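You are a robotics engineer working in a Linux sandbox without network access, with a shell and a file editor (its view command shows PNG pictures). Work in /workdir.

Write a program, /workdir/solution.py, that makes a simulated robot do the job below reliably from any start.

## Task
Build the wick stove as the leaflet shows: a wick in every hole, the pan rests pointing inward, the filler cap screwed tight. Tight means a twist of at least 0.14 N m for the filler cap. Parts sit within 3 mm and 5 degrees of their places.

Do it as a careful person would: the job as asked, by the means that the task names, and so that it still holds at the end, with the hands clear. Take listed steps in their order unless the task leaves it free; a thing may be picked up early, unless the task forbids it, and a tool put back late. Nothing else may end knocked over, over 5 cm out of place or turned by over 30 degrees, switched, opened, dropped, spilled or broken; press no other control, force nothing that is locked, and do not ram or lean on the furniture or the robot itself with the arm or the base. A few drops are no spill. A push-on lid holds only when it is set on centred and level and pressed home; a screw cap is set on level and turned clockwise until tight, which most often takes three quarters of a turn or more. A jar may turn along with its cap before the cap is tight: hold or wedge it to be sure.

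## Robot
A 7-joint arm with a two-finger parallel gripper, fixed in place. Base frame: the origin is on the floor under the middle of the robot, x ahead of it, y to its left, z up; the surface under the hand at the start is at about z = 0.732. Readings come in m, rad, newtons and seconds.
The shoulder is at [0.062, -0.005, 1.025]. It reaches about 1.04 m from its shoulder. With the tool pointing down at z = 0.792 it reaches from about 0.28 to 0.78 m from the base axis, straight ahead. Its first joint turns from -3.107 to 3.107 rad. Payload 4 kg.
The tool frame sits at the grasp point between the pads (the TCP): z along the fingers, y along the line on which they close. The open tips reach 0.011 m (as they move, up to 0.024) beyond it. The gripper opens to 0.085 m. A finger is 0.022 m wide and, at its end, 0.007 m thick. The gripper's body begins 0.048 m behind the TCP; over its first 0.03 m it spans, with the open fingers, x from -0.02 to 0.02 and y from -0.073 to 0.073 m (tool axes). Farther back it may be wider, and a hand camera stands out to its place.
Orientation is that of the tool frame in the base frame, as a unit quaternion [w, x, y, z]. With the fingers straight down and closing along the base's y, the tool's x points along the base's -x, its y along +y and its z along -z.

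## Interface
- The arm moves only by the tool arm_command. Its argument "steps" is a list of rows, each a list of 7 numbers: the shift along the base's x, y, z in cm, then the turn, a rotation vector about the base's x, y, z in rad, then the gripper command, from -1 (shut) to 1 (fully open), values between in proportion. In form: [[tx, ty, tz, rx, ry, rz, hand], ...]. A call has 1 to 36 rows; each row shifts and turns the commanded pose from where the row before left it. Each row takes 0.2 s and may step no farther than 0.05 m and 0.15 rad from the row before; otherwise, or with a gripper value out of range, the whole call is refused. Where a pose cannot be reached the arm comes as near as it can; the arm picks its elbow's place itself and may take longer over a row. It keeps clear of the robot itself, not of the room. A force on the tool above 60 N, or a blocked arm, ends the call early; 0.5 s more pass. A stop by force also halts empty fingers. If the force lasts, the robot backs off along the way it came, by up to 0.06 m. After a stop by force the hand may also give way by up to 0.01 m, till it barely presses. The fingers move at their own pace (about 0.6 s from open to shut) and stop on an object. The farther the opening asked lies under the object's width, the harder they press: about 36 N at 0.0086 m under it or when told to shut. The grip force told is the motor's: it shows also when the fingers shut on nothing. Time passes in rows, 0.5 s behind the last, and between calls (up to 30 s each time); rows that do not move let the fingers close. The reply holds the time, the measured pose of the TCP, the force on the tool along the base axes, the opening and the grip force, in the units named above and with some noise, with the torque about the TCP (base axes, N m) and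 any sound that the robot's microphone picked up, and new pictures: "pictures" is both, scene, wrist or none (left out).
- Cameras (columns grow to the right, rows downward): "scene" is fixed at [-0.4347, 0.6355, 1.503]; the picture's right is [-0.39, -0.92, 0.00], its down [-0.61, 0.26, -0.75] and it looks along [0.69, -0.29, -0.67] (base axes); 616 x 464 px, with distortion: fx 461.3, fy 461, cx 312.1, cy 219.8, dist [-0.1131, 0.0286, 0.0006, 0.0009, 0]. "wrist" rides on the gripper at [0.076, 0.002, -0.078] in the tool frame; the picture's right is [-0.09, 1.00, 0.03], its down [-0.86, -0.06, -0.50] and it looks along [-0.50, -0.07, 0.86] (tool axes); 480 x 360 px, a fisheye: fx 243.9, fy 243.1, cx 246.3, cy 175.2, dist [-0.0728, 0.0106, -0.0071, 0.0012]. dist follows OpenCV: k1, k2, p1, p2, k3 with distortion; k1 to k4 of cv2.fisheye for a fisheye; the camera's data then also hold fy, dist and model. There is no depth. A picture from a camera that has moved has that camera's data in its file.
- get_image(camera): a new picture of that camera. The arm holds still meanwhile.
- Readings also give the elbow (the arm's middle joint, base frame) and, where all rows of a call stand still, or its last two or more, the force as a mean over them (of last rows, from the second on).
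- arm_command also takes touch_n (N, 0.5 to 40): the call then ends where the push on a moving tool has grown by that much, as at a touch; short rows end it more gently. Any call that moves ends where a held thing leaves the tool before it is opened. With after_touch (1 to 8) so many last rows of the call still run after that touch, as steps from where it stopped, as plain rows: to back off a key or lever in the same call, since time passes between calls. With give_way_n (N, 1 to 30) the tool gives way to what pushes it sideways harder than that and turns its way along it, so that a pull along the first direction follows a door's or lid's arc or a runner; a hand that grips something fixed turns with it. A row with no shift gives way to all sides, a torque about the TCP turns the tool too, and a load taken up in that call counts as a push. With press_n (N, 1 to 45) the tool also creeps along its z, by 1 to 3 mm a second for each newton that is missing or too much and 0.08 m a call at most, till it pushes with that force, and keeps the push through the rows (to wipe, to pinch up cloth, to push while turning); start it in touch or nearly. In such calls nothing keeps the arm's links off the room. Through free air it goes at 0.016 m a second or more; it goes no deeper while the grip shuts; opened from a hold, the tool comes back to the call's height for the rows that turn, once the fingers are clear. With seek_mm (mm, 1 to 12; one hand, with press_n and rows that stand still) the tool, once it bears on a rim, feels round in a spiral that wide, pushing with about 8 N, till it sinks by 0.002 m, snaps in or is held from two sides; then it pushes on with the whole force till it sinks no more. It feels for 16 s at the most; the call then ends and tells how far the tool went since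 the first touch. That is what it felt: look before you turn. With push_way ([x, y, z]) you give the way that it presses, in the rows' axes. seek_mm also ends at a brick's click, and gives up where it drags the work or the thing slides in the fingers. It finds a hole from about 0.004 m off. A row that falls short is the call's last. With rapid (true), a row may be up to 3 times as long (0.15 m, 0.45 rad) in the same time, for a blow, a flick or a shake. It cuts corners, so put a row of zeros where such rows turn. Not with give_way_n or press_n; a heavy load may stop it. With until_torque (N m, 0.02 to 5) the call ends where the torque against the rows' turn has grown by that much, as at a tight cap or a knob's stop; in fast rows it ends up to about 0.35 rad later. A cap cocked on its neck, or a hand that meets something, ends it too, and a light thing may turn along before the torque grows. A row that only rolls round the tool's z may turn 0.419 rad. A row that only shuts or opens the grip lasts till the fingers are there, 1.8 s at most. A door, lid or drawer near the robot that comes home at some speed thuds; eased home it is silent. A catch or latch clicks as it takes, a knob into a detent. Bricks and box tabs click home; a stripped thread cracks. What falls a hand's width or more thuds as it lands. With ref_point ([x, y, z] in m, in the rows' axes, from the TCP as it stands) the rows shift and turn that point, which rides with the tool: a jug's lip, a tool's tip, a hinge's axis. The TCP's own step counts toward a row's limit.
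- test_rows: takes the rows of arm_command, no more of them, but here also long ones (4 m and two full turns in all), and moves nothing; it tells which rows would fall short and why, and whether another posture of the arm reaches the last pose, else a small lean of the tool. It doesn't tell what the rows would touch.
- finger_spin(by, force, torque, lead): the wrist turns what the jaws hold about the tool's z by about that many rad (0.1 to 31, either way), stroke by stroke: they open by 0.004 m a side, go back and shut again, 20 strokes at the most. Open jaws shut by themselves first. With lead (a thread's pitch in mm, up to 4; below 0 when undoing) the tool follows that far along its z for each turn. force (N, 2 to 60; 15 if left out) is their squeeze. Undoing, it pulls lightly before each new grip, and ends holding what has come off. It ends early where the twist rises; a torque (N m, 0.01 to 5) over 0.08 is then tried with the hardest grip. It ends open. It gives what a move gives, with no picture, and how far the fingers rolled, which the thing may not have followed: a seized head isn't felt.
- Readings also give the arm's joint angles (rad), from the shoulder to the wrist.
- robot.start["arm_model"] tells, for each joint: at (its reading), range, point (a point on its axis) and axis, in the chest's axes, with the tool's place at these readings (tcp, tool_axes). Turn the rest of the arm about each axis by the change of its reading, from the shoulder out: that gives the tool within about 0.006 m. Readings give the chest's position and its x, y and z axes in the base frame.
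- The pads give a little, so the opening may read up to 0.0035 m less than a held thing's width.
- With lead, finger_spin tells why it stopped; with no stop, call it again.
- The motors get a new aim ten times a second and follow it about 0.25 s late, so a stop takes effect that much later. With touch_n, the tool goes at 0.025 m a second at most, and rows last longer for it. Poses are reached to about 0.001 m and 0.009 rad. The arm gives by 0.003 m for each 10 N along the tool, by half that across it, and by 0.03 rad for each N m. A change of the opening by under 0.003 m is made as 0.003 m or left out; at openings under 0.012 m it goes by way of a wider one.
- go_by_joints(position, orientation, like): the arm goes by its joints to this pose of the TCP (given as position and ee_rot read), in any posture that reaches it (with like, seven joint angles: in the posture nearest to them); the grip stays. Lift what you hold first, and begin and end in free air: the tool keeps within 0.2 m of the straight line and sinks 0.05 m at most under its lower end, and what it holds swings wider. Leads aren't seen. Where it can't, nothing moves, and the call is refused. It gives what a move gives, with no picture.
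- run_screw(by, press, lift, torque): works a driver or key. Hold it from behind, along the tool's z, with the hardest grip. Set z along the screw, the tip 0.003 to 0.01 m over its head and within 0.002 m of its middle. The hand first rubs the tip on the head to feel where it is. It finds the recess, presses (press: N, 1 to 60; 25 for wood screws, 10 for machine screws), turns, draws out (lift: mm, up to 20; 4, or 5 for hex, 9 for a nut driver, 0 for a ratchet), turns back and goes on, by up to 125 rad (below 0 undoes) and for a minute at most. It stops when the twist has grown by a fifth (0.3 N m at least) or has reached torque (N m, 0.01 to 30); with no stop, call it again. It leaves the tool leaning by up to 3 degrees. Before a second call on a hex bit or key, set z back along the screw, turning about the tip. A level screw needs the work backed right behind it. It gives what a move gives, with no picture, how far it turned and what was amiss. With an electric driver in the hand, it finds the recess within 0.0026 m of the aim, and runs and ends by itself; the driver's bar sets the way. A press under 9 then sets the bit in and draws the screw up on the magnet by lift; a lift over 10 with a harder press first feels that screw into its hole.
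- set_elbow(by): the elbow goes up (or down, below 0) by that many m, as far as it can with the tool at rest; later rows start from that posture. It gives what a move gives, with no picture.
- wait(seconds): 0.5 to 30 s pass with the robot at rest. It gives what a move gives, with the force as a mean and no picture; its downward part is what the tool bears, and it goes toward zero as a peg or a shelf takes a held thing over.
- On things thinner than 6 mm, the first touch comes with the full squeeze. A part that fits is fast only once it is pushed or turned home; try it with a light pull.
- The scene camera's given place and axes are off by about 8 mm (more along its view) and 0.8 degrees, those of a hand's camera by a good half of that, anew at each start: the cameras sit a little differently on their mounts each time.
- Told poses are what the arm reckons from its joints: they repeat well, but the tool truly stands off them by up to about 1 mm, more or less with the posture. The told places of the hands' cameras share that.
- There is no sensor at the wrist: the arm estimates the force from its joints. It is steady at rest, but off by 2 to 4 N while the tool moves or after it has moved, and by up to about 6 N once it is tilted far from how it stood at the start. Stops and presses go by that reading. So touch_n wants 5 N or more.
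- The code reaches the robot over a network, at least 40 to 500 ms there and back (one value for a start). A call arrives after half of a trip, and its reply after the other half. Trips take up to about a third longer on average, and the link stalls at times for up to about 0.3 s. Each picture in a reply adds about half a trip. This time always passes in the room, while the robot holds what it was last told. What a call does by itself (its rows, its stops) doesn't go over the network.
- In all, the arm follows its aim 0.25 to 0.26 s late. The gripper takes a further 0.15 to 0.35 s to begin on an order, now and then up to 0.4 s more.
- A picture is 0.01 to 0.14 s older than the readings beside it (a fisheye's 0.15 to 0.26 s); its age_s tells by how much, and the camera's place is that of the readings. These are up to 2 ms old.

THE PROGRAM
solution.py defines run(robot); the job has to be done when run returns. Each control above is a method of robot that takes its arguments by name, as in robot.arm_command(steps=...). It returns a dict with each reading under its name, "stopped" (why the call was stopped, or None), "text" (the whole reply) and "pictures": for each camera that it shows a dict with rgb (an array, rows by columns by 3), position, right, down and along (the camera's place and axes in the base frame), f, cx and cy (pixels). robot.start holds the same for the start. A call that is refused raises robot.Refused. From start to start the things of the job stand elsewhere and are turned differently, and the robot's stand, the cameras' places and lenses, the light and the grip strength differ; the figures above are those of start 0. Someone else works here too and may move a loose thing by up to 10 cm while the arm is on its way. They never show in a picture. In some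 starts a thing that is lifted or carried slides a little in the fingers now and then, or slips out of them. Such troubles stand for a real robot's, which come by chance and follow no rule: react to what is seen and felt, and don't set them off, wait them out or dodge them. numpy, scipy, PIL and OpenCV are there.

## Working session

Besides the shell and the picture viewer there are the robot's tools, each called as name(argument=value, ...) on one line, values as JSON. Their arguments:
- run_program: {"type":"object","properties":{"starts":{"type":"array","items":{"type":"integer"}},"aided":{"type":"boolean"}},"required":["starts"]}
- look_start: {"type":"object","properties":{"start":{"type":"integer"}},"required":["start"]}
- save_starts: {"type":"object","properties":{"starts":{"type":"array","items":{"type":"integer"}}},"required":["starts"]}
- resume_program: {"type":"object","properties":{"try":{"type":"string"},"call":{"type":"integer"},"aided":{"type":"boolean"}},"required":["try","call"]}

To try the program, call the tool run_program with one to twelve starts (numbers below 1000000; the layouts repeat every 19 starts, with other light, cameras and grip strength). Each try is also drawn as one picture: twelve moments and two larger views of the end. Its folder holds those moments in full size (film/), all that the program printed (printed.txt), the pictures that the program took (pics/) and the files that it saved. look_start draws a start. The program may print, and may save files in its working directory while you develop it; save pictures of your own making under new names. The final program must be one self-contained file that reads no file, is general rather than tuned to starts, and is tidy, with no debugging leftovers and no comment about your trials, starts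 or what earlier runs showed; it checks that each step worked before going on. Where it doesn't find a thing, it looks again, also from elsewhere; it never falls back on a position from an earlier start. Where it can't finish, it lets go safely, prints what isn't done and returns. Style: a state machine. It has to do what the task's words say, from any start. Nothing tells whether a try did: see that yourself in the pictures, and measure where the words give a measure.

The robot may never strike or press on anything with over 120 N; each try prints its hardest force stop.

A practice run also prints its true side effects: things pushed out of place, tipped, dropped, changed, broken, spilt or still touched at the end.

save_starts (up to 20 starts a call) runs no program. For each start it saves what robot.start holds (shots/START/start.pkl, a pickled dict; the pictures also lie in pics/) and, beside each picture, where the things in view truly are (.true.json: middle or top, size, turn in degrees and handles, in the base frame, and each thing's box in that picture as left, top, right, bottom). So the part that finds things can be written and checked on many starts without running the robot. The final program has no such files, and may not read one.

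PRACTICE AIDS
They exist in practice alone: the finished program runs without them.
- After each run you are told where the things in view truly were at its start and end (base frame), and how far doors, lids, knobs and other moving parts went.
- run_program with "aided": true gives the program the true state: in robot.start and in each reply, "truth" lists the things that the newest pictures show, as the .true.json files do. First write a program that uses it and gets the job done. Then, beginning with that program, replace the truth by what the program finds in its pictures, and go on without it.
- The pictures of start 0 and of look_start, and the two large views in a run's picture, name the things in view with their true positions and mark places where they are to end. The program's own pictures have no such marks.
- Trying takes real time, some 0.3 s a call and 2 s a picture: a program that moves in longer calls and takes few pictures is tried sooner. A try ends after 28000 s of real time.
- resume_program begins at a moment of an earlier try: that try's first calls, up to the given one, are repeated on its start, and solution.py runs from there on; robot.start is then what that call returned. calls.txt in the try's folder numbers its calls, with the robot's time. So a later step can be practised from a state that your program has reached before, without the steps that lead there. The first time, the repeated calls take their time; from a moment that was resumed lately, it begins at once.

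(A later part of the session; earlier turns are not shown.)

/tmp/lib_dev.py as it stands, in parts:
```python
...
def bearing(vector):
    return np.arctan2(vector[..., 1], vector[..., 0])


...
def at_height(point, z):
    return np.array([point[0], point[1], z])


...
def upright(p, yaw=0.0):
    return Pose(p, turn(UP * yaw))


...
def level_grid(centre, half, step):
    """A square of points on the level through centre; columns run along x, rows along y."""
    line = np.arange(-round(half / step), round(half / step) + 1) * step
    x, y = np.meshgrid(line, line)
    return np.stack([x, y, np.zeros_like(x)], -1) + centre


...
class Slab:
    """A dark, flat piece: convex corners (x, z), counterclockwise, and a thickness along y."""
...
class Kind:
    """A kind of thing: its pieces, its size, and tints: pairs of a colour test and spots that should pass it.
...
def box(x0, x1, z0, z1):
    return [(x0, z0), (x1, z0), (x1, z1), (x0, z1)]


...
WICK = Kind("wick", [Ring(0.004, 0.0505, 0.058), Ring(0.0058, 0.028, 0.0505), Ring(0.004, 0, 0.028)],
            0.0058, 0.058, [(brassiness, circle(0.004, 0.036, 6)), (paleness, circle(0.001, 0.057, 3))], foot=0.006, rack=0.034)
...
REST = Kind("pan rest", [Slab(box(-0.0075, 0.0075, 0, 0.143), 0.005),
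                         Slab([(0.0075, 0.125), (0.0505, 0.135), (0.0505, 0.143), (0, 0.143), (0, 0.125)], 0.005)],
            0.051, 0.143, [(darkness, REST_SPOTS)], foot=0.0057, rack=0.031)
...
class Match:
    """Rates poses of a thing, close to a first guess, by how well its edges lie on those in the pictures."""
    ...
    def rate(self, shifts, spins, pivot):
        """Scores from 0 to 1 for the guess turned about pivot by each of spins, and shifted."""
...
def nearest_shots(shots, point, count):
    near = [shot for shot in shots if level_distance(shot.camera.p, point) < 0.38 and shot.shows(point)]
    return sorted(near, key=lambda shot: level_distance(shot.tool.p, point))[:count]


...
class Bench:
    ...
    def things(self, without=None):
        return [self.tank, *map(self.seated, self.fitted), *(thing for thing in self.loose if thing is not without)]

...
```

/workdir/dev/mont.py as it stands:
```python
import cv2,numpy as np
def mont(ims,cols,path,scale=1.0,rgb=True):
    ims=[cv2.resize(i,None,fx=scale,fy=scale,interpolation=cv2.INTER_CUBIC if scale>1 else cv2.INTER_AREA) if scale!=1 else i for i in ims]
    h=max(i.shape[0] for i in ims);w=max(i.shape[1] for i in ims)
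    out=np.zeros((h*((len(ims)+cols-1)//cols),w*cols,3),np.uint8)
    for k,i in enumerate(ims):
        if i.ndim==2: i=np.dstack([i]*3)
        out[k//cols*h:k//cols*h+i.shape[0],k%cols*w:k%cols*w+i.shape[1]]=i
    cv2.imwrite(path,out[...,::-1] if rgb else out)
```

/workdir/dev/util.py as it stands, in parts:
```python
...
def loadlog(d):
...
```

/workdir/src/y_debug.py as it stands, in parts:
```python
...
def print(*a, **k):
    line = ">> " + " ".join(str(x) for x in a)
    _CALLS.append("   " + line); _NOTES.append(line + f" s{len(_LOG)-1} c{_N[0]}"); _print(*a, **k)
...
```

View /tmp/w.png

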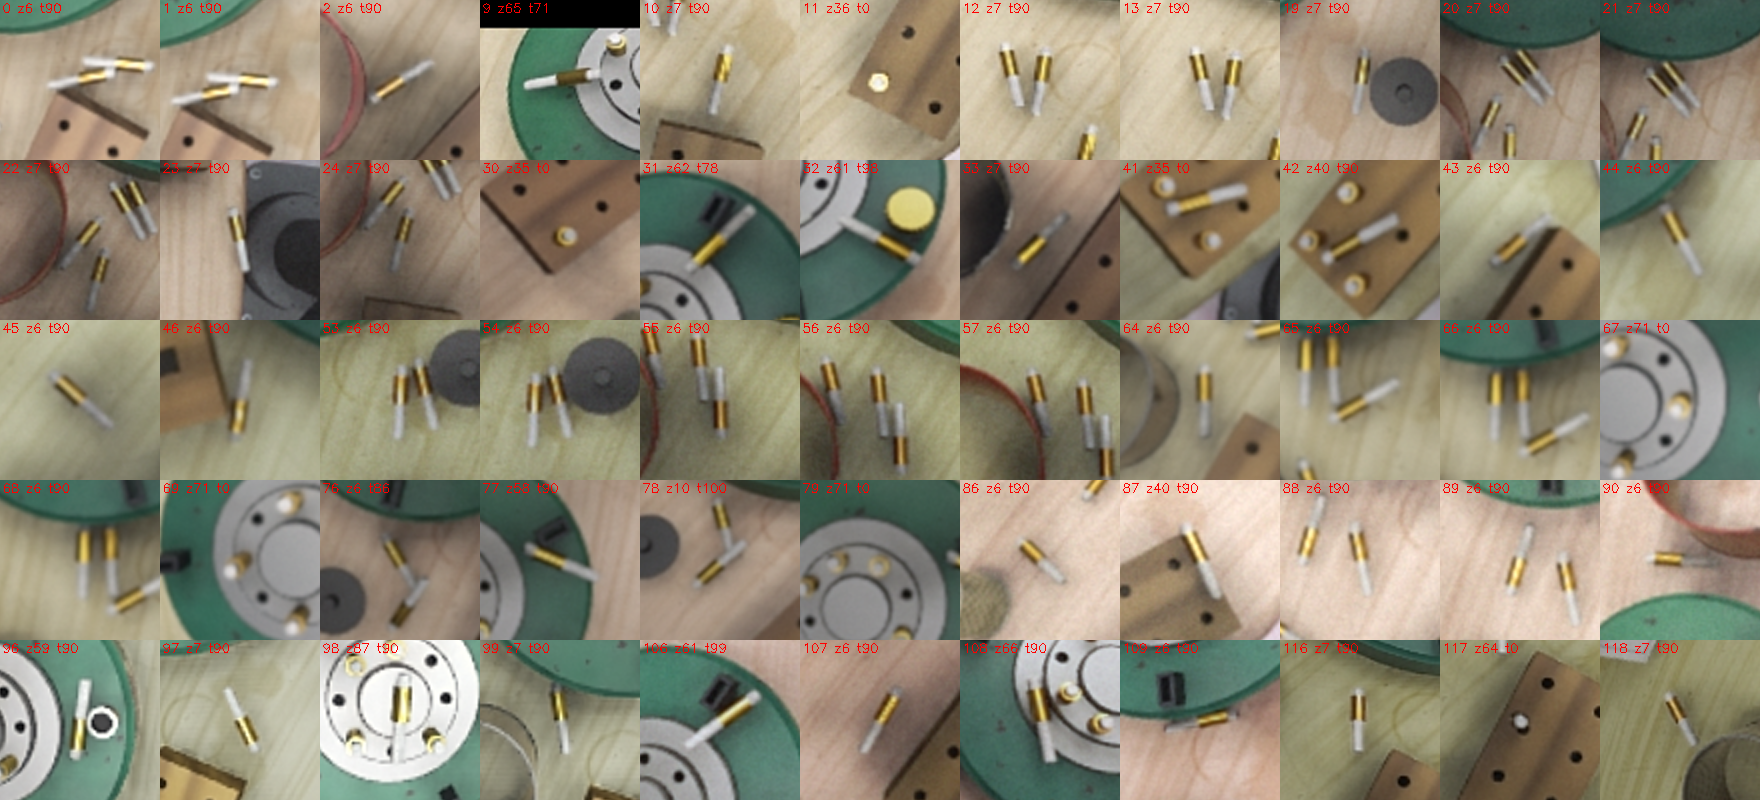

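View /tmp/o.png

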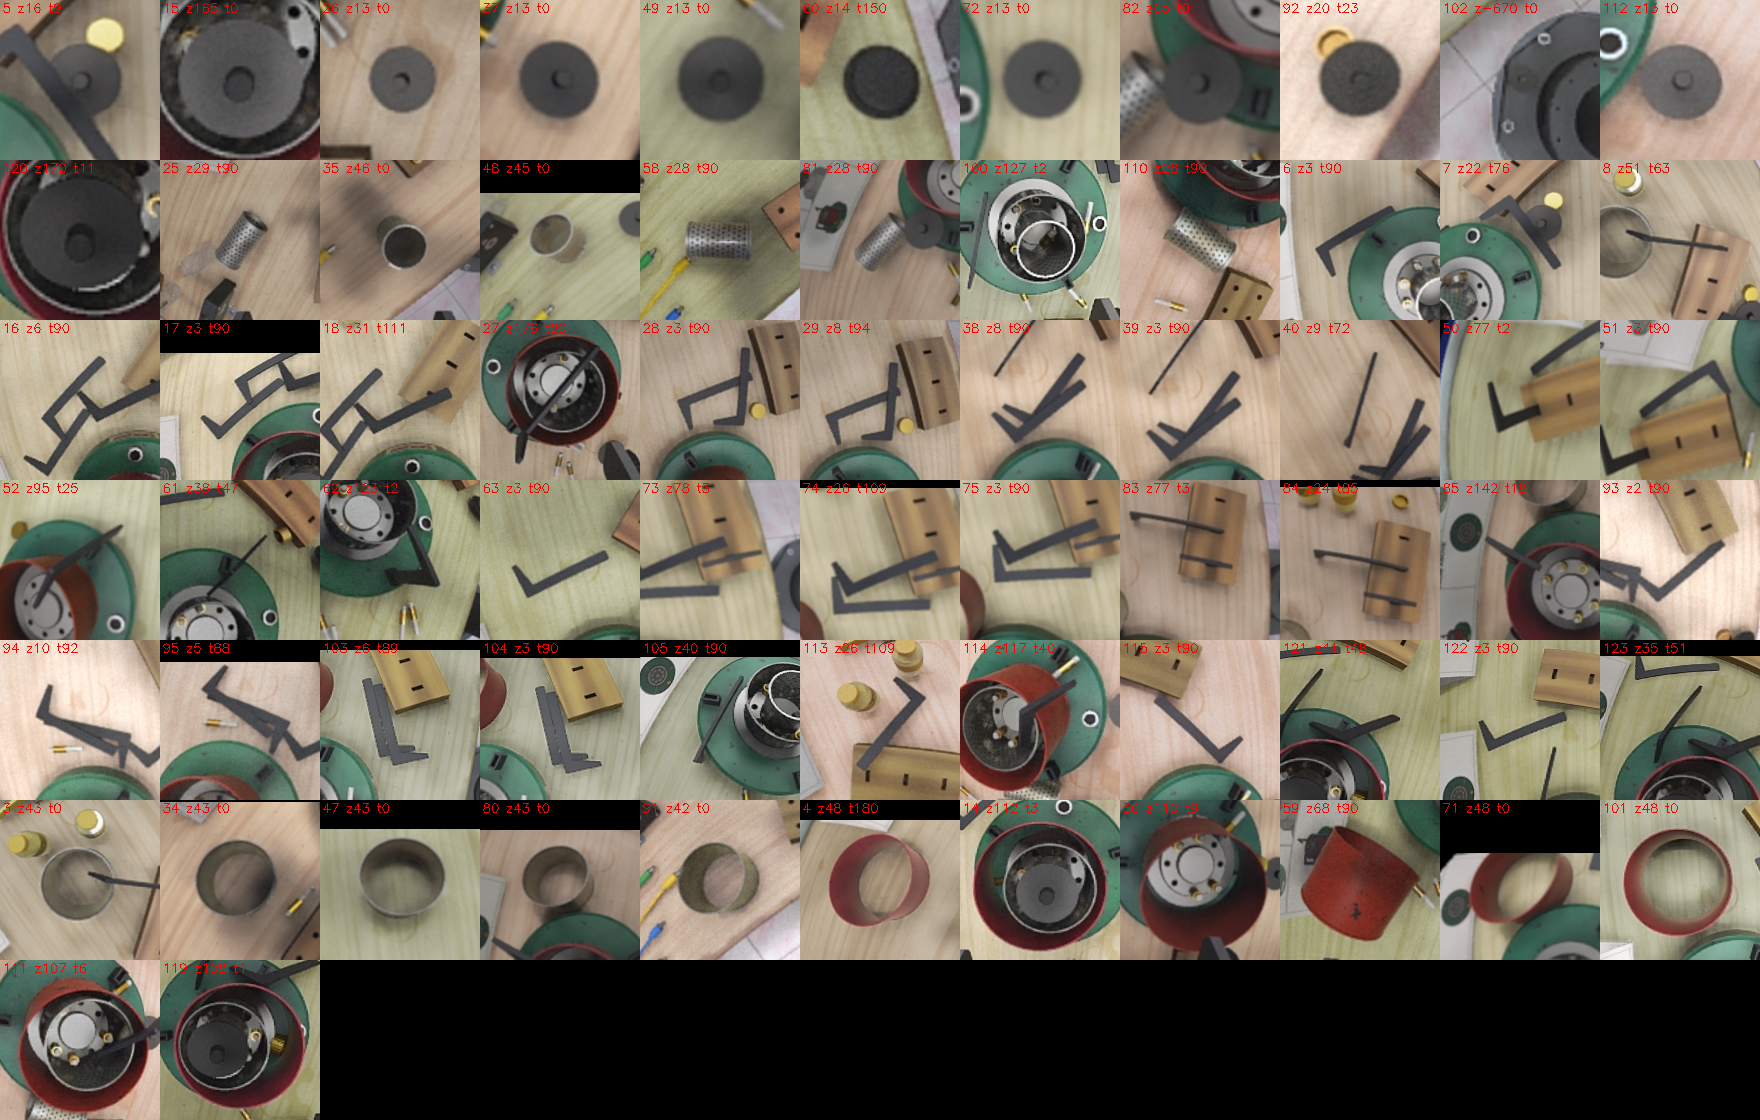

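```bash
cd /workdir; python3 - <<'E'
import sys;sys.path.insert(0,'dev')
from util import *
for n in (3,9):
  L=loadlog(f'runs/014_start{n}');sh=L[8:20];things=L[20].things;lev=things[0].pose.p[2]
  for k,H in ((WICK,0.034),(REST,0.031)):
    P=np.array([t.pose.p for t in things if t.kind is k]);c=P.mean(0);yaw=bearing(np.linalg.svd(P-c)[2][0]);pose=upright(at_height(c,lev),yaw)
    near=nearest_shots(sh,c,5);res=[]
    def sc(l,w,h):
        K=Kind('r',[Slab(box(-l/2,l/2,0,h),w)],0.1,h);return Match(K,pose,near).rate(level_grid(np.zeros(3),0.001,0.001).reshape(-1,3),np.eye(3)[None],c).max()
    l,w,h=0.17,0.09,H
    for _ in range(2):
        l=max(np.arange(0.14,0.2,0.002),key=lambda x:sc(x,w,h));w=max(np.arange(0.06,0.13,0.002),key=lambda x:sc(l,x,h));h=max(np.arange(0.026,0.04,0.001),key=lambda x:sc(l,w,x))
    print(k.name,l,w,h,sc(l,w,h))
E
```

```text
wick 0.16000000000000003 0.08000000000000002 0.032 0.618042986827694
pan rest 0.16000000000000003 0.09000000000000002 0.030000000000000002 0.5483154154359751
wick 0.16000000000000003 0.08000000000000002 0.033 0.6094472125779997
pan rest 0.16000000000000003 0.08800000000000002 0.031000000000000003 0.5183506626509603
```

```bash
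cd /workdir && ls && wc -l src/* && cat build.sh && cat src/a_head.py src/b_shot.py
```

```text
build.sh
dev
pics
runs
shots
solution.py
src
start0
  146 src/a_head.py
  198 src/b_shot.py
  232 src/c_shape.py
  101 src/d_find.py
  142 src/e_arm.py
  103 src/f_plan.py
  569 src/g_job.py
   61 src/y_debug.py
 1552 total
#!/bin/bash
# ./build.sh [scenario]  -> dev build;  ./build.sh final -> tidy build
cd /workdir
python3 - "$1" <<'P'
import glob,sys,re
mode=sys.argv[1]
src='\n\n'.join(open(f).read().strip('\n')+'\n' for f in sorted(glob.glob('src/[a-g]_*.py')))
if mode=='final': src=re.sub(r'(?m)^ *note\(.*\n','',src)
else: src+=open('src/y_debug.py').read()+(open(f'dev/scen_{mode}.py').read() if mode else '')
open('solution.py','w').write(src)
P
python3 -m pyflakes solution.py 2>/dev/null; python3 -c "import solution"
"""Builds the wick stove in the leaflet's order.

Filler cap, eight wicks, wide sleeve, narrow sleeve, flame spreader, wind shield, three pan rests.
Lengths are in m and angles in rad. The heights of the parts count from the surface they stand on.
"""
from dataclasses import dataclass, replace
from enum import Enum, auto
from functools import cache, cached_property
from itertools import product

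import cv2
import numpy as np
from scipy.optimize import least_squares, linear_sum_assignment
from scipy.spatial.transform import Rotation

DEG = np.pi / 180
UP = np.array([0.0, 0.0, 1.0])

# The robot
BENCH_GUESS = 0.731
REACH = 0.712            # farthest wrist from the shoulder that leaves the elbow bent
WRIST = 0.310            # from the wrist back to the TCP
FULL_GAP = 0.085
LIFT = 0.036             # straight up, to get a part out of its rack

# The tank: round steps as (radius, top), and its fittings
BODY, SEAT, PLATE, BOSS = (0.114, 0.050), (0.064, 0.062), (0.0455, 0.070), (0.025, 0.080)
HOLE_RING, HOLE_RADIUS = 0.036, 0.0042
FITTING_RING = 0.0942    # the neck lies on the tank's x axis, the sockets between
NECK_TOP, SOCKET_TOP = 0.066, 0.078
SOCKET_ANGLES = np.array([60, 180, 300]) * DEG
LEAD = 0.0027            # of the neck's thread
CAP_DOWN = 0.0535        # the height of the cap's rim when it is screwed home
CAP_TWIST = 0.22         # N m


class Trouble(Exception):
    """A step did not work out."""


# ---------------------------------------------------------------- geometry

def wrap(angle):
    return (angle + np.pi) % (2 * np.pi) - np.pi


def heading(angle):
    """Level unit vectors for the given angles."""
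    angle = np.asarray(angle, float)
    return np.stack([np.cos(angle), np.sin(angle), np.zeros_like(angle)], -1)


def bearing(vector):
    return np.arctan2(vector[..., 1], vector[..., 0])


def level_distance(a, b):
    return np.linalg.norm((np.asarray(a) - b)[..., :2], axis=-1)


def at_height(point, z):
    return np.array([point[0], point[1], z])


def turn(rotation_vector):
    return Rotation.from_rotvec(rotation_vector).as_matrix()


def turn_vector(matrix):
    return Rotation.from_matrix(matrix).as_rotvec()


def pointing_down(yaw, pitch=0.0, roll=0.0):
    """Tool axes with the camera looking toward yaw; pitch swings the fingertips that way too."""
    return turn(UP * yaw) @ turn([0, -pitch, 0]) @ turn([roll, 0, 0]) @ np.diag([-1.0, 1.0, -1.0])


def yaw_of(axes):
    """The turn about the vertical that is left when the tool's lean is taken out."""
    q = Rotation.from_matrix(axes @ np.diag([-1.0, 1.0, -1.0])).as_quat()
    return wrap(2 * np.arctan2(q[2], q[3]))


class Pose:
    """A place and three axes (the columns of R)."""

    def __init__(self, p, R=None):
        self.p = np.array(p, float)
        self.R = np.eye(3) if R is None else np.array(R, float)

    def __matmul__(self, other):
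        return Pose(self.p + self.R @ other.p, self.R @ other.R)

    def inverse(self):
        return Pose(-self.R.T @ self.p, self.R.T)

    def apply(self, points):
        return np.asarray(points) @ self.R.T + self.p

    def local(self, points):
        return (np.asarray(points) - self.p) @ self.R

    def shifted(self, by):
        return Pose(self.p + by, self.R)

    def raised_to(self, z):
        return Pose(at_height(self.p, z), self.R)

    @property
    def yaw(self):
        return bearing(self.R[:, 0])

    @property
    def tilt(self):
        return np.arccos(np.clip(self.R[2, 2], -1, 1))


def upright(p, yaw=0.0):
    return Pose(p, turn(UP * yaw))


def tool_pose(reply):
    w, x, y, z = reply["ee_rot"]
    return Pose(reply["position"], Rotation.from_quat([x, y, z, w]).as_matrix())


def tip_reach(gap):
    """How far the fingertips stand beyond the TCP at this opening."""
    return np.interp(gap, [0, 0.022, 0.05, 0.068, 0.085], [0.024, 0.0235, 0.0205, 0.0167, 0.011])


def hand_boxes(gap):
    """The hand as boxes in the tool frame: rows of (x0, x1, y0, y1, z0, z1)."""
    tip, half = tip_reach(gap), gap / 2
    flare = min(half + 0.034, 0.075)
    finger = [(-0.011, 0.011, half, half + 0.007, tip - 0.038, tip),
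              (-0.008, 0.008, half, half + 0.012, tip - 0.038, tip - 0.008),
              (-0.018, 0.018, half * 0.8, half + 0.015, tip - 0.05, tip - 0.035),
              (-0.015, 0.015, half * 0.6, flare, tip - 0.06, tip - 0.04),
              (-0.018, 0.018, half * 0.3, (flare + 0.075) / 2, -0.06, tip - 0.055)]
    other = [(x0, x1, -y1, -y0, z0, z1) for x0, x1, y0, y1, z0, z1 in finger]
    body = [(-0.02, 0.02, -0.075, 0.075, -0.10, -0.048), (-0.045, 0.045, -0.045, 0.045, -0.26, -0.078)]
    camera = [(0.045, 0.108, -0.028, 0.028, -0.14, -0.062)]
    return np.array(finger + other + body + camera)


# ---------------------------------------------------------------- pictures

def sample(image, uv):
    """The image's values at the pixels uv, of any shape; zero outside."""
    flat = np.asarray(uv, np.float32).reshape(-1, 2)
    padded = np.zeros((-(-len(flat) // 1024) * 1024, 2), np.float32)
    padded[:len(flat)] = flat
    values = cv2.remap(image, padded.reshape(-1, 1024, 2), None, cv2.INTER_LINEAR)
    return values.reshape((len(padded),) + image.shape[2:])[:len(flat)].reshape(uv.shape[:-1] + image.shape[2:])


def blur(image, sigma):
    return cv2.GaussianBlur(image, (0, 0), sigma)


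def edge_tensor(rgb):
    """Per pixel: the colour gradient's tensor (xx, xy, yy), scaled by the strongest edge nearby."""
    smooth = np.sqrt(blur(rgb, 0.7) + 8)
    gx, gy = cv2.Sobel(smooth, -1, 1, 0) / 8, cv2.Sobel(smooth, -1, 0, 1) / 8
    tensor = np.dstack([(gx * gx).sum(2), (gx * gy).sum(2), (gy * gy).sum(2)])
    strongest = blur(cv2.dilate(np.sqrt(tensor[..., 0] + tensor[..., 2]), np.ones((5, 5), np.uint8)), 1.5)
    return tensor / ((strongest + 0.3) ** 2)[..., None]


class Shot:
    """A picture with its camera, and the pose of the hand that carried the camera."""

    def __init__(self, picture, tool=None, gap=None, white=(1, 1, 1)):
        self.rgb = (picture["rgb"] / np.asarray(white)).astype(np.float32)
        self.grey = self.rgb.mean(2)
        u, _, vt = np.linalg.svd(np.array([picture["right"], picture["down"], picture["along"]]).T)
        self.told = self.camera = Pose(picture["position"], u @ vt)
        self.focal = np.array([picture["f"], picture.get("fy", picture["f"])])
        self.centre = np.array([picture["cx"], picture["cy"]])
        self.dist = np.array(picture.get("dist", np.zeros(5)), float)
        self.fisheye = picture.get("model") == "fisheye"
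        self.tool, self.gap = tool, gap

    def correct(self, mount):
        """Moves the camera from its told place by the measured error of its mount."""
        self.camera = self.told @ Pose(mount[:3], turn(mount[3:]))
        return self

    def project(self, points):
        q = self.camera.local(points)
        r = np.hypot(q[..., 0], q[..., 1]) + 1e-9
        if self.fisheye:
            angle = np.minimum(np.arctan2(r, q[..., 2]), 1.5)
            bent = angle * np.polyval(np.r_[self.dist[3::-1], 1], angle * angle)
            return q[..., :2] * (bent / r)[..., None] * self.focal + self.centre
        depth = np.maximum(q[..., 2], r / 1.2)
        x, y = q[..., 0] / depth, q[..., 1] / depth
        k1, k2, p1, p2, k3 = self.dist
        r2 = x * x + y * y
        gain = 1 + r2 * (k1 + r2 * (k2 + r2 * k3))
        xy = np.stack([x * gain + 2 * p1 * x * y + p2 * (r2 + 2 * x * x),
                       y * gain + p1 * (r2 + 2 * y * y) + 2 * p2 * x * y], -1)
        return xy * self.focal + self.centre

    @cached_property
    def clear(self):
        """1 where the picture shows the room, 0 on the hand and outside the lens."""
        mask = np.ones(self.grey.shape, np.uint8)
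        if self.fisheye:
            lit = cv2.convexHull(np.argwhere(blur(self.grey, 1.5) > 35)[:, ::-1].astype(np.int32))
            mask = cv2.erode(cv2.fillConvexPoly(mask * 0, lit, 1), np.ones((7, 7), np.uint8))
        mask[:2] = mask[-2:] = mask[:, :2] = mask[:, -2:] = 0
        if self.tool is not None:
            for x0, x1, y0, y1, z0, z1 in hand_boxes(self.gap)[:-2]:
                corners = np.stack(np.meshgrid([x0, x1], np.linspace(y0, y1, 4), [z0, z1]), -1).reshape(-1, 3)
                outline = cv2.convexHull(self.project(self.tool.apply(corners)).round().astype(np.int32))
                cv2.fillConvexPoly(mask, outline, 0)
        return cv2.erode(mask, np.ones((3, 3), np.uint8)).astype(np.float32)

    @cached_property
    def grey_level(self):
        return np.median(self.grey[self.clear > 0])

    @cached_property
    def edges(self):
        return edge_tensor(self.rgb) * self.clear[..., None]

    def shows(self, points):
        return sample(self.clear, self.project(points)) > 0.99

    def colours(self, points):
        """The colours at these places, and whether they are in view."""
        uv = self.project(points)
        return sample(self.rgb, uv), sample(self.clear, uv) > 0.99


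def level_grid(centre, half, step):
    """A square of points on the level through centre; columns run along x, rows along y."""
    line = np.arange(-round(half / step), round(half / step) + 1) * step
    x, y = np.meshgrid(line, line)
    return np.stack([x, y, np.zeros_like(x)], -1) + centre


def disc_kernel(inner, outer, step):
    """A filter that takes the mean over a ring."""
    r = np.linalg.norm(level_grid(np.zeros(3), outer + step, step), axis=-1)
    weight = np.clip((outer - r) / step + 0.5, 0, 1) * (np.clip((r - inner) / step + 0.5, 0, 1) if inner else 1)
    return (weight / weight.sum()).astype(np.float32)


def ring_mean(image, inner, outer, step):
    return cv2.filter2D(image.astype(np.float32), -1, disc_kernel(inner, outer, step), borderType=cv2.BORDER_CONSTANT)


def greenness(rgb):
    red, green, blue = np.moveaxis(rgb, -1, 0)
    return np.clip((green - np.maximum(red, 0.9 * blue)) / (green + 10) * 8 - 0.4, 0, 1)


# ---------------------------------------------------------------- the tank

def spot_tank(shot, centre, half):
    """Finds the green ring around the burner near centre, which lies on the tank's top."""
    step = 0.003
    grid = level_grid(centre, half + BODY[0], step)
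    rgb, seen = shot.colours(grid)
    green = greenness(rgb) * seen
    score = ring_mean(green, SEAT[0] + 0.004, BODY[0] - 0.003, step) - ring_mean(green, 0, SEAT[0] - 0.008, step)
    score -= 0.5 * ring_mean(green, BODY[0] + 0.005, BODY[0] + 0.03, step)
    best = np.unravel_index(score.argmax(), score.shape)
    return grid[best] if score[best] > 0.25 else None


def hole_places(tank):
    return tank.apply(HOLE_RING * heading(np.arange(8) * 45 * DEG) + UP * PLATE[1])


def hole_centre(shot, guess):
    """The middle of the dark round hole near guess, on guess's level; None if there is no whole one."""
    step = 0.0003
    for _ in range(3):
        grid = level_grid(guess, 0.008, step)
        rgb, seen = shot.colours(grid)
        grey, r = rgb.mean(-1), level_distance(grid, guess)
        dark, light = np.percentile(grey[r < 0.004], 20), np.median(grey[(r > 0.0055) & (r < 0.007)])
        if not seen[r < 0.007].all() or dark > 0.6 * light:
            return None
        weight = np.clip((0.65 - (grey - dark) / (light - dark)) / 0.4, 0, 1) * (r < 0.0062)
        guess = (grid * weight[..., None]).sum((0, 1)) / weight.sum()
    spread = np.cov((grid - guess)[..., :2].reshape(-1, 2).T, aweights=weight.ravel())
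    small, large = 2 * np.sqrt(np.linalg.eigvalsh(spread))
    return guess if 0.0033 < small and large < 0.005 and large < 1.13 * small else None


def hole_sightings(shot, tank):
    """Pairs of hole number and pixel for the open holes that the picture shows."""
    centres = [hole_centre(shot, place) for place in hole_places(tank)]
    return [(i, shot.project(c)) for i, c in enumerate(centres) if c is not None]


def match_holes(shot, tank, half):
    """Shifts and turns tank, by less than half the holes' spacing, until its holes lie on those in the picture."""
    step = 0.0007
    grid = level_grid(tank.p + UP * PLATE[1], half + HOLE_RING + 0.012, step)
    rgb, seen = shot.colours(grid)
    light = np.log(rgb.mean(-1) + 10)
    dark = (ring_mean(light, 0.0055, 0.008, step) - ring_mean(light, 0, 0.003, step)) * seen
    dark = blur(np.clip(dark, 0, 1).astype(np.float32), 0.0008 / step)
    shifts = level_grid(np.zeros(3), half, step).reshape(-1, 1, 1, 3)
    turns = np.arange(-22, 23, 1.0) * DEG
    spots = shifts + HOLE_RING * heading(tank.yaw + turns[:, None] + np.arange(8) * 45 * DEG)
    score = sample(dark, spots[..., :2] / step + len(grid) // 2).mean(-1)
    i, j = np.unravel_index(score.argmax(), score.shape)
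    return upright(tank.p + shifts[i, 0, 0], tank.yaw + turns[j]) if score[i, j] > 0.2 else None


def fit_mount(sightings, tank, mount):
    """Fits the error of the camera's mount and the tank's pose to holes seen from several sides."""
    def misses(x):
        holes = hole_places(upright(x[6:9], x[9]))
        rows = [shot.correct(x[:6]).project(holes[[i for i, _ in seen]]) - [uv for _, uv in seen]
                for shot, seen in sightings]
        return np.r_[np.concatenate(rows).ravel(), x[:3] / 0.01, x[3:6] / 0.02]
    fit = least_squares(misses, np.r_[mount, tank.p, tank.yaw], x_scale=0.01, loss="soft_l1", f_scale=0.5)
    return fit.x[:6], upright(fit.x[6:9], fit.x[9]), np.abs(misses(fit.x)).mean()


def face_neck(shots, tank, step):
    """Turns tank by whole steps until its sockets and its neck lie where the pictures show them."""
    def score(pose):
        neck = pose.apply(FITTING_RING * heading(0.0) + UP * NECK_TOP + level_grid(np.zeros(3), 0.006, 0.003))
        along = FITTING_RING + np.linspace(-0.008, 0.008, 7)[:, None, None]
        sockets = pose.apply(along * heading(SOCKET_ANGLES) + UP * SOCKET_TOP)
        votes = []
        for shot in shots:
            rgb, seen = shot.colours(sockets)
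            votes += list((1 - greenness(rgb))[seen] * (rgb.mean(-1)[seen] < 80))
            rgb, seen = shot.colours(neck)
            votes += list(1 - greenness(rgb)[seen][::3])
        return np.mean(votes)
    return max((upright(tank.p, tank.yaw + angle) for angle in np.arange(0, 2 * np.pi, step)), key=score)
```

```bash
cd /workdir && cat src/c_shape.py src/d_find.py
```

```text
# ---------------------------------------------------------------- shapes

def strokes(a, b, spacing=0.004):
    """Points along the line from a to b, each with the line's direction."""
    a, b = np.asarray(a, float), np.asarray(b, float)
    length = np.linalg.norm(b - a)
    count = int(np.clip(length / spacing, 2, 16))
    points = a + (b - a) * ((np.arange(count) + 0.5) / count)[:, None]
    return np.hstack([points, np.tile((b - a) / length, (count, 1))])


class Ring:
    """An upright tube, a cylinder where it has no inner radius, or a mere circle where it has no height."""

    def __init__(self, outer, bottom, top, inner=0.0, at=(0, 0, 0), rims=None):
        self.outer, self.bottom, self.top, self.inner, self.at = outer, bottom, top, inner, np.array(at)
        self.rims = rims or {(r, z) for r in (outer, inner) for z in (bottom, top) if r}

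    def distance(self, points):
        r = np.hypot(points[..., 0] - self.at[0], points[..., 1] - self.at[1])
        across = np.maximum(r - self.outer, self.inner - r) if self.inner else r - self.outer
        along = np.maximum(points[..., 2] - self.top, self.bottom - points[..., 2])
        return np.where((across > 0) & (along > 0), np.hypot(across, along), np.maximum(across, along))

    def edges(self, eye):
        rows = []
        for radius, z in self.rims:
            angles = np.linspace(0, 2 * np.pi, int(np.clip(radius / 0.0007, 12, 56)), endpoint=False)
            rows.append(np.hstack([self.at + radius * heading(angles) + UP * z, heading(angles + np.pi / 2)]))
        away = level_distance(eye, self.at)
        if self.top - self.bottom > 0.005 and away > 1.3 * self.outer + 0.1 * abs(eye[2] - self.top):
            for side in (-1, 1):
                flank = self.at + self.outer * heading(bearing(eye - self.at) + side * np.arccos(self.outer / away))
                rows.append(strokes(flank + UP * self.bottom, flank + UP * self.top))
        return np.vstack(rows)


class Tube(Ring):
    """A thin wall with a rolled bead at either end."""

    def __init__(self, radius, height, bead):
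        super().__init__(radius + 0.0002, bead, height - bead, radius - 0.002)
        self.radius, self.bead, self.rims = radius, bead, [(radius, self.bottom), (radius, self.top)]

    def edges(self, eye):
        rows = super().edges(eye)
        rims, flanks = rows[rows[:, 5] == 0], rows[rows[:, 5] != 0]
        aside = np.cross(rims[:, 3:], eye - rims[:, :3])
        aside = np.hstack([self.bead * aside / np.linalg.norm(aside, axis=1, keepdims=True), 0 * aside])
        return np.vstack([rims + aside, rims - aside, flanks])


class Slab:
    """A dark, flat piece: convex corners (x, z), counterclockwise, and a thickness along y."""

    def __init__(self, corners, thickness, yaw=0.0):
        self.corners, self.half, self.axes = np.array(corners), thickness / 2, turn(UP * yaw)
        sides = np.roll(self.corners, -1, 0) - self.corners
        self.normals = sides[:, ::-1] * [1, -1] / np.linalg.norm(sides, axis=1, keepdims=True)
        self.offsets = (self.normals * self.corners).sum(1)

    def distance(self, points):
        points = points @ self.axes
        return np.maximum((points[..., ::2] @ self.normals.T - self.offsets).max(-1), np.abs(points[..., 1]) - self.half)

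    def edges(self, eye):
        front, back = (np.insert(self.corners, 1, y, 1) @ self.axes.T for y in (-self.half, self.half))
        pairs = [*zip(front, np.roll(front, 1, 0)), *zip(back, np.roll(back, 1, 0)), *zip(front, back)]
        return np.vstack([strokes(a, b) for a, b in pairs])


class Thing:
    """Something on the bench: its kind and where it is."""

    def __init__(self, kind, pose):
        self.kind, self.pose = kind, pose

    def distance(self, points):
        return self.kind.distance(self.pose.local(points))

    @property
    def middle(self):
        return self.pose.apply(UP * self.kind.height / 2)


class Kind:
    """A kind of thing: its pieces, its size, and tints: pairs of a colour test and spots that should pass it.

    Where it waits in a rack, foot is the height of its lower end and rack that of the rack's top.
    """

    def __init__(self, name, pieces, radius, height, tints=(), foot=0.0, rack=0.0):
        self.name, self.pieces, self.radius, self.height = name, pieces, radius, height
        self.tints, self.foot, self.rack = tints, foot, rack

    def distance(self, points):
        return np.min([piece.distance(points) for piece in self.pieces], 0)

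    def outline(self, pose, eye, others=()):
        """The edges that show from eye: points and directions, in the thing's own frame."""
        eye = pose.local(eye)
        rows = [piece.edges(eye) for piece in self.pieces]
        dark = np.concatenate([np.full(len(r), isinstance(piece, Slab)) for r, piece in zip(rows, self.pieces)])
        rows = np.vstack(rows)
        rays = eye - rows[:, :3]
        rays /= np.linalg.norm(rays, axis=1, keepdims=True)
        for piece in self.pieces:
            if isinstance(piece, Slab):
                keep = ~dark | (piece.distance(rows[:, :3] - 0.001 * rays) > -1e-5)
                rows, rays, dark = rows[keep], rays[keep], dark[keep]
        paths = rows[:, None, :3] + rays[:, None] * np.arange(0.001, 0.16, 0.002)[:, None]
        shown = np.ones(len(rows), bool)
        for piece in self.pieces:
            if isinstance(piece, Slab) or piece.top > piece.bottom:
                shown[shown] = piece.distance(paths[shown]).min(1) > -2e-5
        paths = pose.apply(paths)
        for other in others:
            near = shown & (level_distance(paths[:, ::8], other.middle).min(1) < other.kind.radius + 0.02)
            if near.any():
                shown[near] = other.distance(paths[near]).min(1) > -0.0005
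        return rows[shown, :3], rows[shown, 3:]


def darkness(rgb):
    return np.clip((0.8 - rgb.mean(-1)) / 0.25, 0, 1) * (1 - greenness(100 * rgb))


def brassiness(rgb):
    return np.clip((0.72 - rgb[..., 2] / (rgb[..., :2].mean(-1) + 0.02)) / 0.2, 0, 1) * (rgb[..., 0] > 0.85 * rgb[..., 1])


def redness(rgb):
    return np.clip(((rgb[..., 0] - rgb[..., 1]) / (rgb[..., 0] + 0.05) - 0.15) / 0.2, 0, 1)


def paleness(rgb):
    return np.clip((rgb.min(-1) - 0.45) / 0.25, 0, 1) * np.clip((rgb.min(-1) / (rgb.max(-1) + 0.02) - 0.6) / 0.15, 0, 1)


def circle(radius, z, count=8):
    return radius * heading(np.arange(count) * 2 * np.pi / count) + UP * z


def box(x0, x1, z0, z1):
    return [(x0, z0), (x1, z0), (x1, z1), (x0, z1)]


TANK = Kind("tank", [
    Ring(0.114, 0, 0.0485, rims=[(0.114, 0.0485)]),
    Ring(0.0625, 0.050, 0.061, rims=[(0.0625, 0.061), (0.0645, 0.050)]),
    Ring(0.0435, 0.061, 0.070, rims=[(0.0435, 0.070), (0.046, 0.062)]),
    Ring(0.0228, 0.070, 0.080, rims=[(0.0228, 0.080), (0.0252, 0.071)]),
    Ring(0.011, 0.050, NECK_TOP, at=FITTING_RING * heading(0.0), rims=[(0.011, NECK_TOP), (0.007, NECK_TOP)]),
    *(Ring(HOLE_RADIUS, PLATE[1], PLATE[1], at=place) for place in circle(HOLE_RING, 0)),
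    *(Slab(box(FITTING_RING - 0.011, FITTING_RING + 0.011, 0.050, SOCKET_TOP), 0.011, a) for a in SOCKET_ANGLES)],
    0.114, 0.080)
TANK_RIM = Kind("tank", TANK.pieces[:1], 0.114, 0.050)
CAP = Kind("filler cap", [Ring(0.015, 0, 0.015, rims=[(0.0143, 0.016), (0.015, 0)])],
           0.015, 0.016, [(brassiness, circle(0.008, 0.014))])
WICK = Kind("wick", [Ring(0.004, 0.0505, 0.058), Ring(0.0058, 0.028, 0.0505), Ring(0.004, 0, 0.028)],
            0.0058, 0.058, [(brassiness, circle(0.004, 0.036, 6)), (paleness, circle(0.001, 0.057, 3))], foot=0.006, rack=0.034)
WIDE = Kind("wide sleeve", [Tube(0.0473, 0.085, 0.0007)], 0.048, 0.085)
NARROW = Kind("narrow sleeve", [Tube(0.0268, 0.090, 0.0007)], 0.028, 0.090)
SHIELD = Kind("wind shield", [Tube(0.0667, 0.095, 0.0008)], 0.0675, 0.095, [(redness, circle(0.066, 0.05, 16))])
SPREADER = Kind("flame spreader", [Ring(0.007, 0.011, 0.0245), Ring(0.030, 0.008, 0.011), Ring(0.025, 0, 0.008)],
                0.030, 0.025, [(darkness, circle(0.02, 0.011))])
REST_SPOTS = np.array([(0, 0, z) for z in np.linspace(0.04, 0.135, 8)] + [(x, 0, 0.139) for x in np.linspace(0.01, 0.047, 6)])
REST = Kind("pan rest", [Slab(box(-0.0075, 0.0075, 0, 0.143), 0.005),
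                         Slab([(0.0075, 0.125), (0.0505, 0.135), (0.0505, 0.143), (0, 0.143), (0, 0.125)], 0.005)],
            0.051, 0.143, [(darkness, REST_SPOTS)], foot=0.0057, rack=0.031)
BOTTLE = Kind("bottle", [Ring(0.012, 0.085, 0.109, rims=[(0.012, 0.109)]), Ring(0.0195, 0, 0.085, rims=[(0.0195, 0)])],
              0.02, 0.109, [(brassiness, circle(0.007, 0.109))])
RACK = Kind("rack", [Ring(0.04, 0, 0.03)], 0.04, 0.03)


# ---------------------------------------------------------------- matching shapes to pictures

class Match:
    """Rates poses of a thing, close to a first guess, by how well its edges lie on those in the pictures."""

    def __init__(self, kind, pose, shots, others=(), floor=0.0, most=1000):
        self.kind, self.pose, self.views, share = kind, pose, [], 0.0
        for shot in shots:
            if not shot.shows(pose.apply([circle(kind.radius, z) for z in (0, kind.height)])).any():
                continue
            points, along = kind.outline(pose, shot.camera.p, others)
            above = np.flatnonzero(pose.apply(points)[:, 2] > floor)
            chosen = above[np.linspace(0, len(above) - 1, min(len(above), most)).astype(int)]
            points, along = points[chosen], along[chosen]
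            uv = shot.project(pose.apply(points))
            step = shot.project(pose.apply(points + 0.001 * along)) - uv
            length = np.linalg.norm(step, axis=-1)
            keep = shot.shows(pose.apply(points))
            if keep.sum() >= 8:
                share += keep.mean()
                x, y = (step / length[:, None])[keep].T
                self.views.append((shot, points[keep], np.stack([y * y, -2 * x * y, x * x], -1), length[keep] / length.max()))
        self.weight = sum(weights.sum() for *_, weights in self.views)
        self.trust = share / (share + 0.4)

    def rate(self, shifts, spins, pivot):
        """Scores from 0 to 1 for the guess turned about pivot by each of spins, and shifted."""
        total = np.zeros(len(shifts))
        for shot, points, across, weights in self.views:
            moved = (self.pose.apply(points) - pivot) @ spins.transpose(0, 2, 1) + (pivot + shifts)[:, None]
            tensor = sample(shot.edges, shot.project(moved))
            strength = 2 * (tensor[..., :3] * across).sum(-1) - tensor[..., 0] - tensor[..., 2]
            total += np.sqrt(np.maximum(strength, 0)) @ weights
        return total / (self.weight + 1e-9)

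    def best(self, freedom, pivot=None, rounds=8, count=120, caution=0.002):
        """The best pose and its score. Each row of freedom is a likely move: a shift and a rotation vector."""
        pivot = self.pose.apply(UP * self.kind.height) if pivot is None else pivot
        random = np.random.default_rng(0)
        mean, spread = np.zeros(len(freedom)), np.eye(len(freedom))
        for _ in range(rounds):
            tries = np.vstack([mean, random.multivariate_normal(mean, spread, count)])
            moves = tries @ freedom
            scores = self.rate(moves[:, :3], turn(moves[:, 3:]), pivot)
            order = np.argsort(caution * (tries ** 2).sum(1) - scores)
            mean, elite = tries[order[:3]].mean(0), tries[order[:count // 8]]
            spread = 0.8 * np.cov(elite.T) + 0.2 * spread
        move = moves[order[0]]
        R = turn(move[3:])
        return Pose(pivot + R @ (self.pose.p - pivot) + move[:3], R @ self.pose.R), scores[order[0]]


def freedom(level, height=0.0, lean=0.0, yaw=0.0):
    sizes = np.array([level, level, height, lean, lean, yaw])
    return np.diag(sizes)[sizes > 0]


# ---------------------------------------------------------------- finding things

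# The least rating at which a thing counts as found, the plainest things first
LEAST_RATING = {SHIELD: 0.35, WIDE: 0.35, NARROW: 0.35, REST: 0.45, SPREADER: 0.41, BOTTLE: 0.30, CAP: 0.35, WICK: 0.24}


def tint_of(kind, pose, shots):
    """A factor on a thing's rating, from 0.6 to 1: how well its colours agree with its kind."""
    def agreement(test, spots):
        values = [test(rgb / shot.grey_level)[seen] for shot in shots for rgb, seen in [shot.colours(pose.apply(spots))]]
        return np.concatenate(values + [[0.5]]).mean()
    return 0.6 + 0.4 * min((agreement(*tint) for tint in kind.tints), default=1.0)


def peaks(score, count, apart):
    """The indices of the highest values that lie at least so many cells apart."""
    score, found = score.astype(np.float32), []
    for _ in range(count):
        found.append(np.unravel_index(score.argmax(), score.shape))
        cv2.circle(score, (int(found[-1][1]), int(found[-1][0])), int(apart), -9.0, -1)
    return found


def lying_poses(kind, step):
    """The ways in which a part may lie on its side over the origin, at turns a step apart."""
    sides, lift = ([(90, 0, 0), (-90, 0, 0)], 0.0025) if kind is REST else ([(0, -90, 0)], kind.radius)
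    axes = [turn(UP * yaw) @ turn(np.array(side) * DEG) for side in sides for yaw in np.arange(0, 2 * np.pi, step)]
    return [Pose(UP * lift - R[:, 2] * kind.height / 2, R) for R in axes]


def nearest_shots(shots, point, count):
    near = [shot for shot in shots if level_distance(shot.camera.p, point) < 0.38 and shot.shows(point)]
    return sorted(near, key=lambda shot: level_distance(shot.tool.p, point))[:count]


def scan(kind, poses, shots, centre, half, floor, count):
    """Slides each of the poses over the level through centre, tile by tile, and keeps the best fits."""
    step = 0.002 if len(poses) == 1 else 0.003
    shifts, guesses = level_grid(np.zeros(3), 0.04, step), []
    for tile in level_grid(centre, half, 0.08).reshape(-1, 3):
        near = nearest_shots(shots, tile, 3 if len(poses) == 1 else 2)
        for pose in poses if near else []:
            match = Match(kind, pose.shifted(tile), near, floor=floor, most=40)
            scores = match.rate(shifts.reshape(-1, 3), np.eye(3)[None], tile).reshape(shifts.shape[:2]) * match.trust
            guesses += [(scores[i], match.pose.shifted(shifts[i])) for i in peaks(scores, 1 + 6 // len(poses), 0.01 / step)]
    return [pose for _, pose in sorted(guesses, key=lambda guess: -guess[0])[:count]]


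def rest_guesses(shots, centre, half, count):
    """Poses at which a pan rest may stand: a thin, dark post with a dark arm at its top."""
    thin = []
    for shot in shots:
        light = np.log(blur(shot.rgb.max(2), 0.7) + 5)
        darker = cv2.morphologyEx(light, cv2.MORPH_BLACKHAT, np.ones((31, 31), np.uint8))
        thin.append(blur(np.clip(darker / 0.3 - 0.4, 0, 1) * darkness(shot.rgb / shot.grey_level), 1.0))

    def votes(points):
        total = seen = 0
        for shot, image in zip(shots, thin):
            uv = shot.project(points)
            weight = sample(shot.clear, uv) * (level_distance(points, shot.camera.p) < 0.35)
            misses = ((1 - sample(image, uv)) * weight).mean(-1)
            total, seen = total + weight.mean(-1) - 2 * misses, seen + weight.mean(-1)
        return total / (seen + 1)

    step = 0.003
    grid = level_grid(centre, half, step)
    posts = votes(grid[..., None, :] + UP * np.linspace(0.04, 0.135, 5)[:, None])
    yaws = np.arange(0, 360, 5) * DEG
    leaning = np.array([turn(UP * yaw) @ turn([0, 1.5 * DEG, 0]) for yaw in yaws])
    guesses = []
    for index in peaks(posts, count, 0.02 / step):
        feet = level_grid(grid[index], 0.008, 0.002).reshape(-1, 1, 1, 3)
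        score = votes(feet + REST_SPOTS @ leaning.transpose(0, 2, 1))
        i, j = np.unravel_index(score.argmax(), score.shape)
        guesses.append(Pose(feet[i, 0, 0], leaning[j]))
    return guesses


def find(kind, shots, centre, half, count, lying=False):
    """Things of this kind on the level through centre and within half of it: (rating, thing), the best first."""
    floor = centre[2] + (0 if lying else kind.rack) - 0.001
    if lying:
        guesses = scan(kind, lying_poses(kind, min(0.012 / kind.height, 0.2)), shots, centre, half, floor, 60)
        free = freedom(0.0015, 0.001, 0.02, 0.05)
    elif kind is REST:
        guesses, free = rest_guesses(shots, centre + UP * kind.foot, half, 24), freedom(0.0015, 0, 0.01, 0.05)
    else:
        guesses, free = scan(kind, [Pose(UP * kind.foot)], shots, centre, half, floor, 20 + 5 * count), freedom(0.0015)
    found = []
    for guess in guesses:
        middle = Thing(kind, guess).middle
        near = nearest_shots(shots, middle, 5)
        match = Match(kind, guess, near, floor=floor)
        pose, score = match.best(free, middle, rounds=6, count=64)
        found.append((score * match.trust * tint_of(kind, pose, near), Thing(kind, pose)))
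    kept = []
    for rating, thing in sorted(found, key=lambda pair: -pair[0]):
        if all(level_distance(thing.middle, other.middle) > min(2 * kind.radius, 0.03) for _, other in kept):
            kept.append((rating, thing))
    return kept
```

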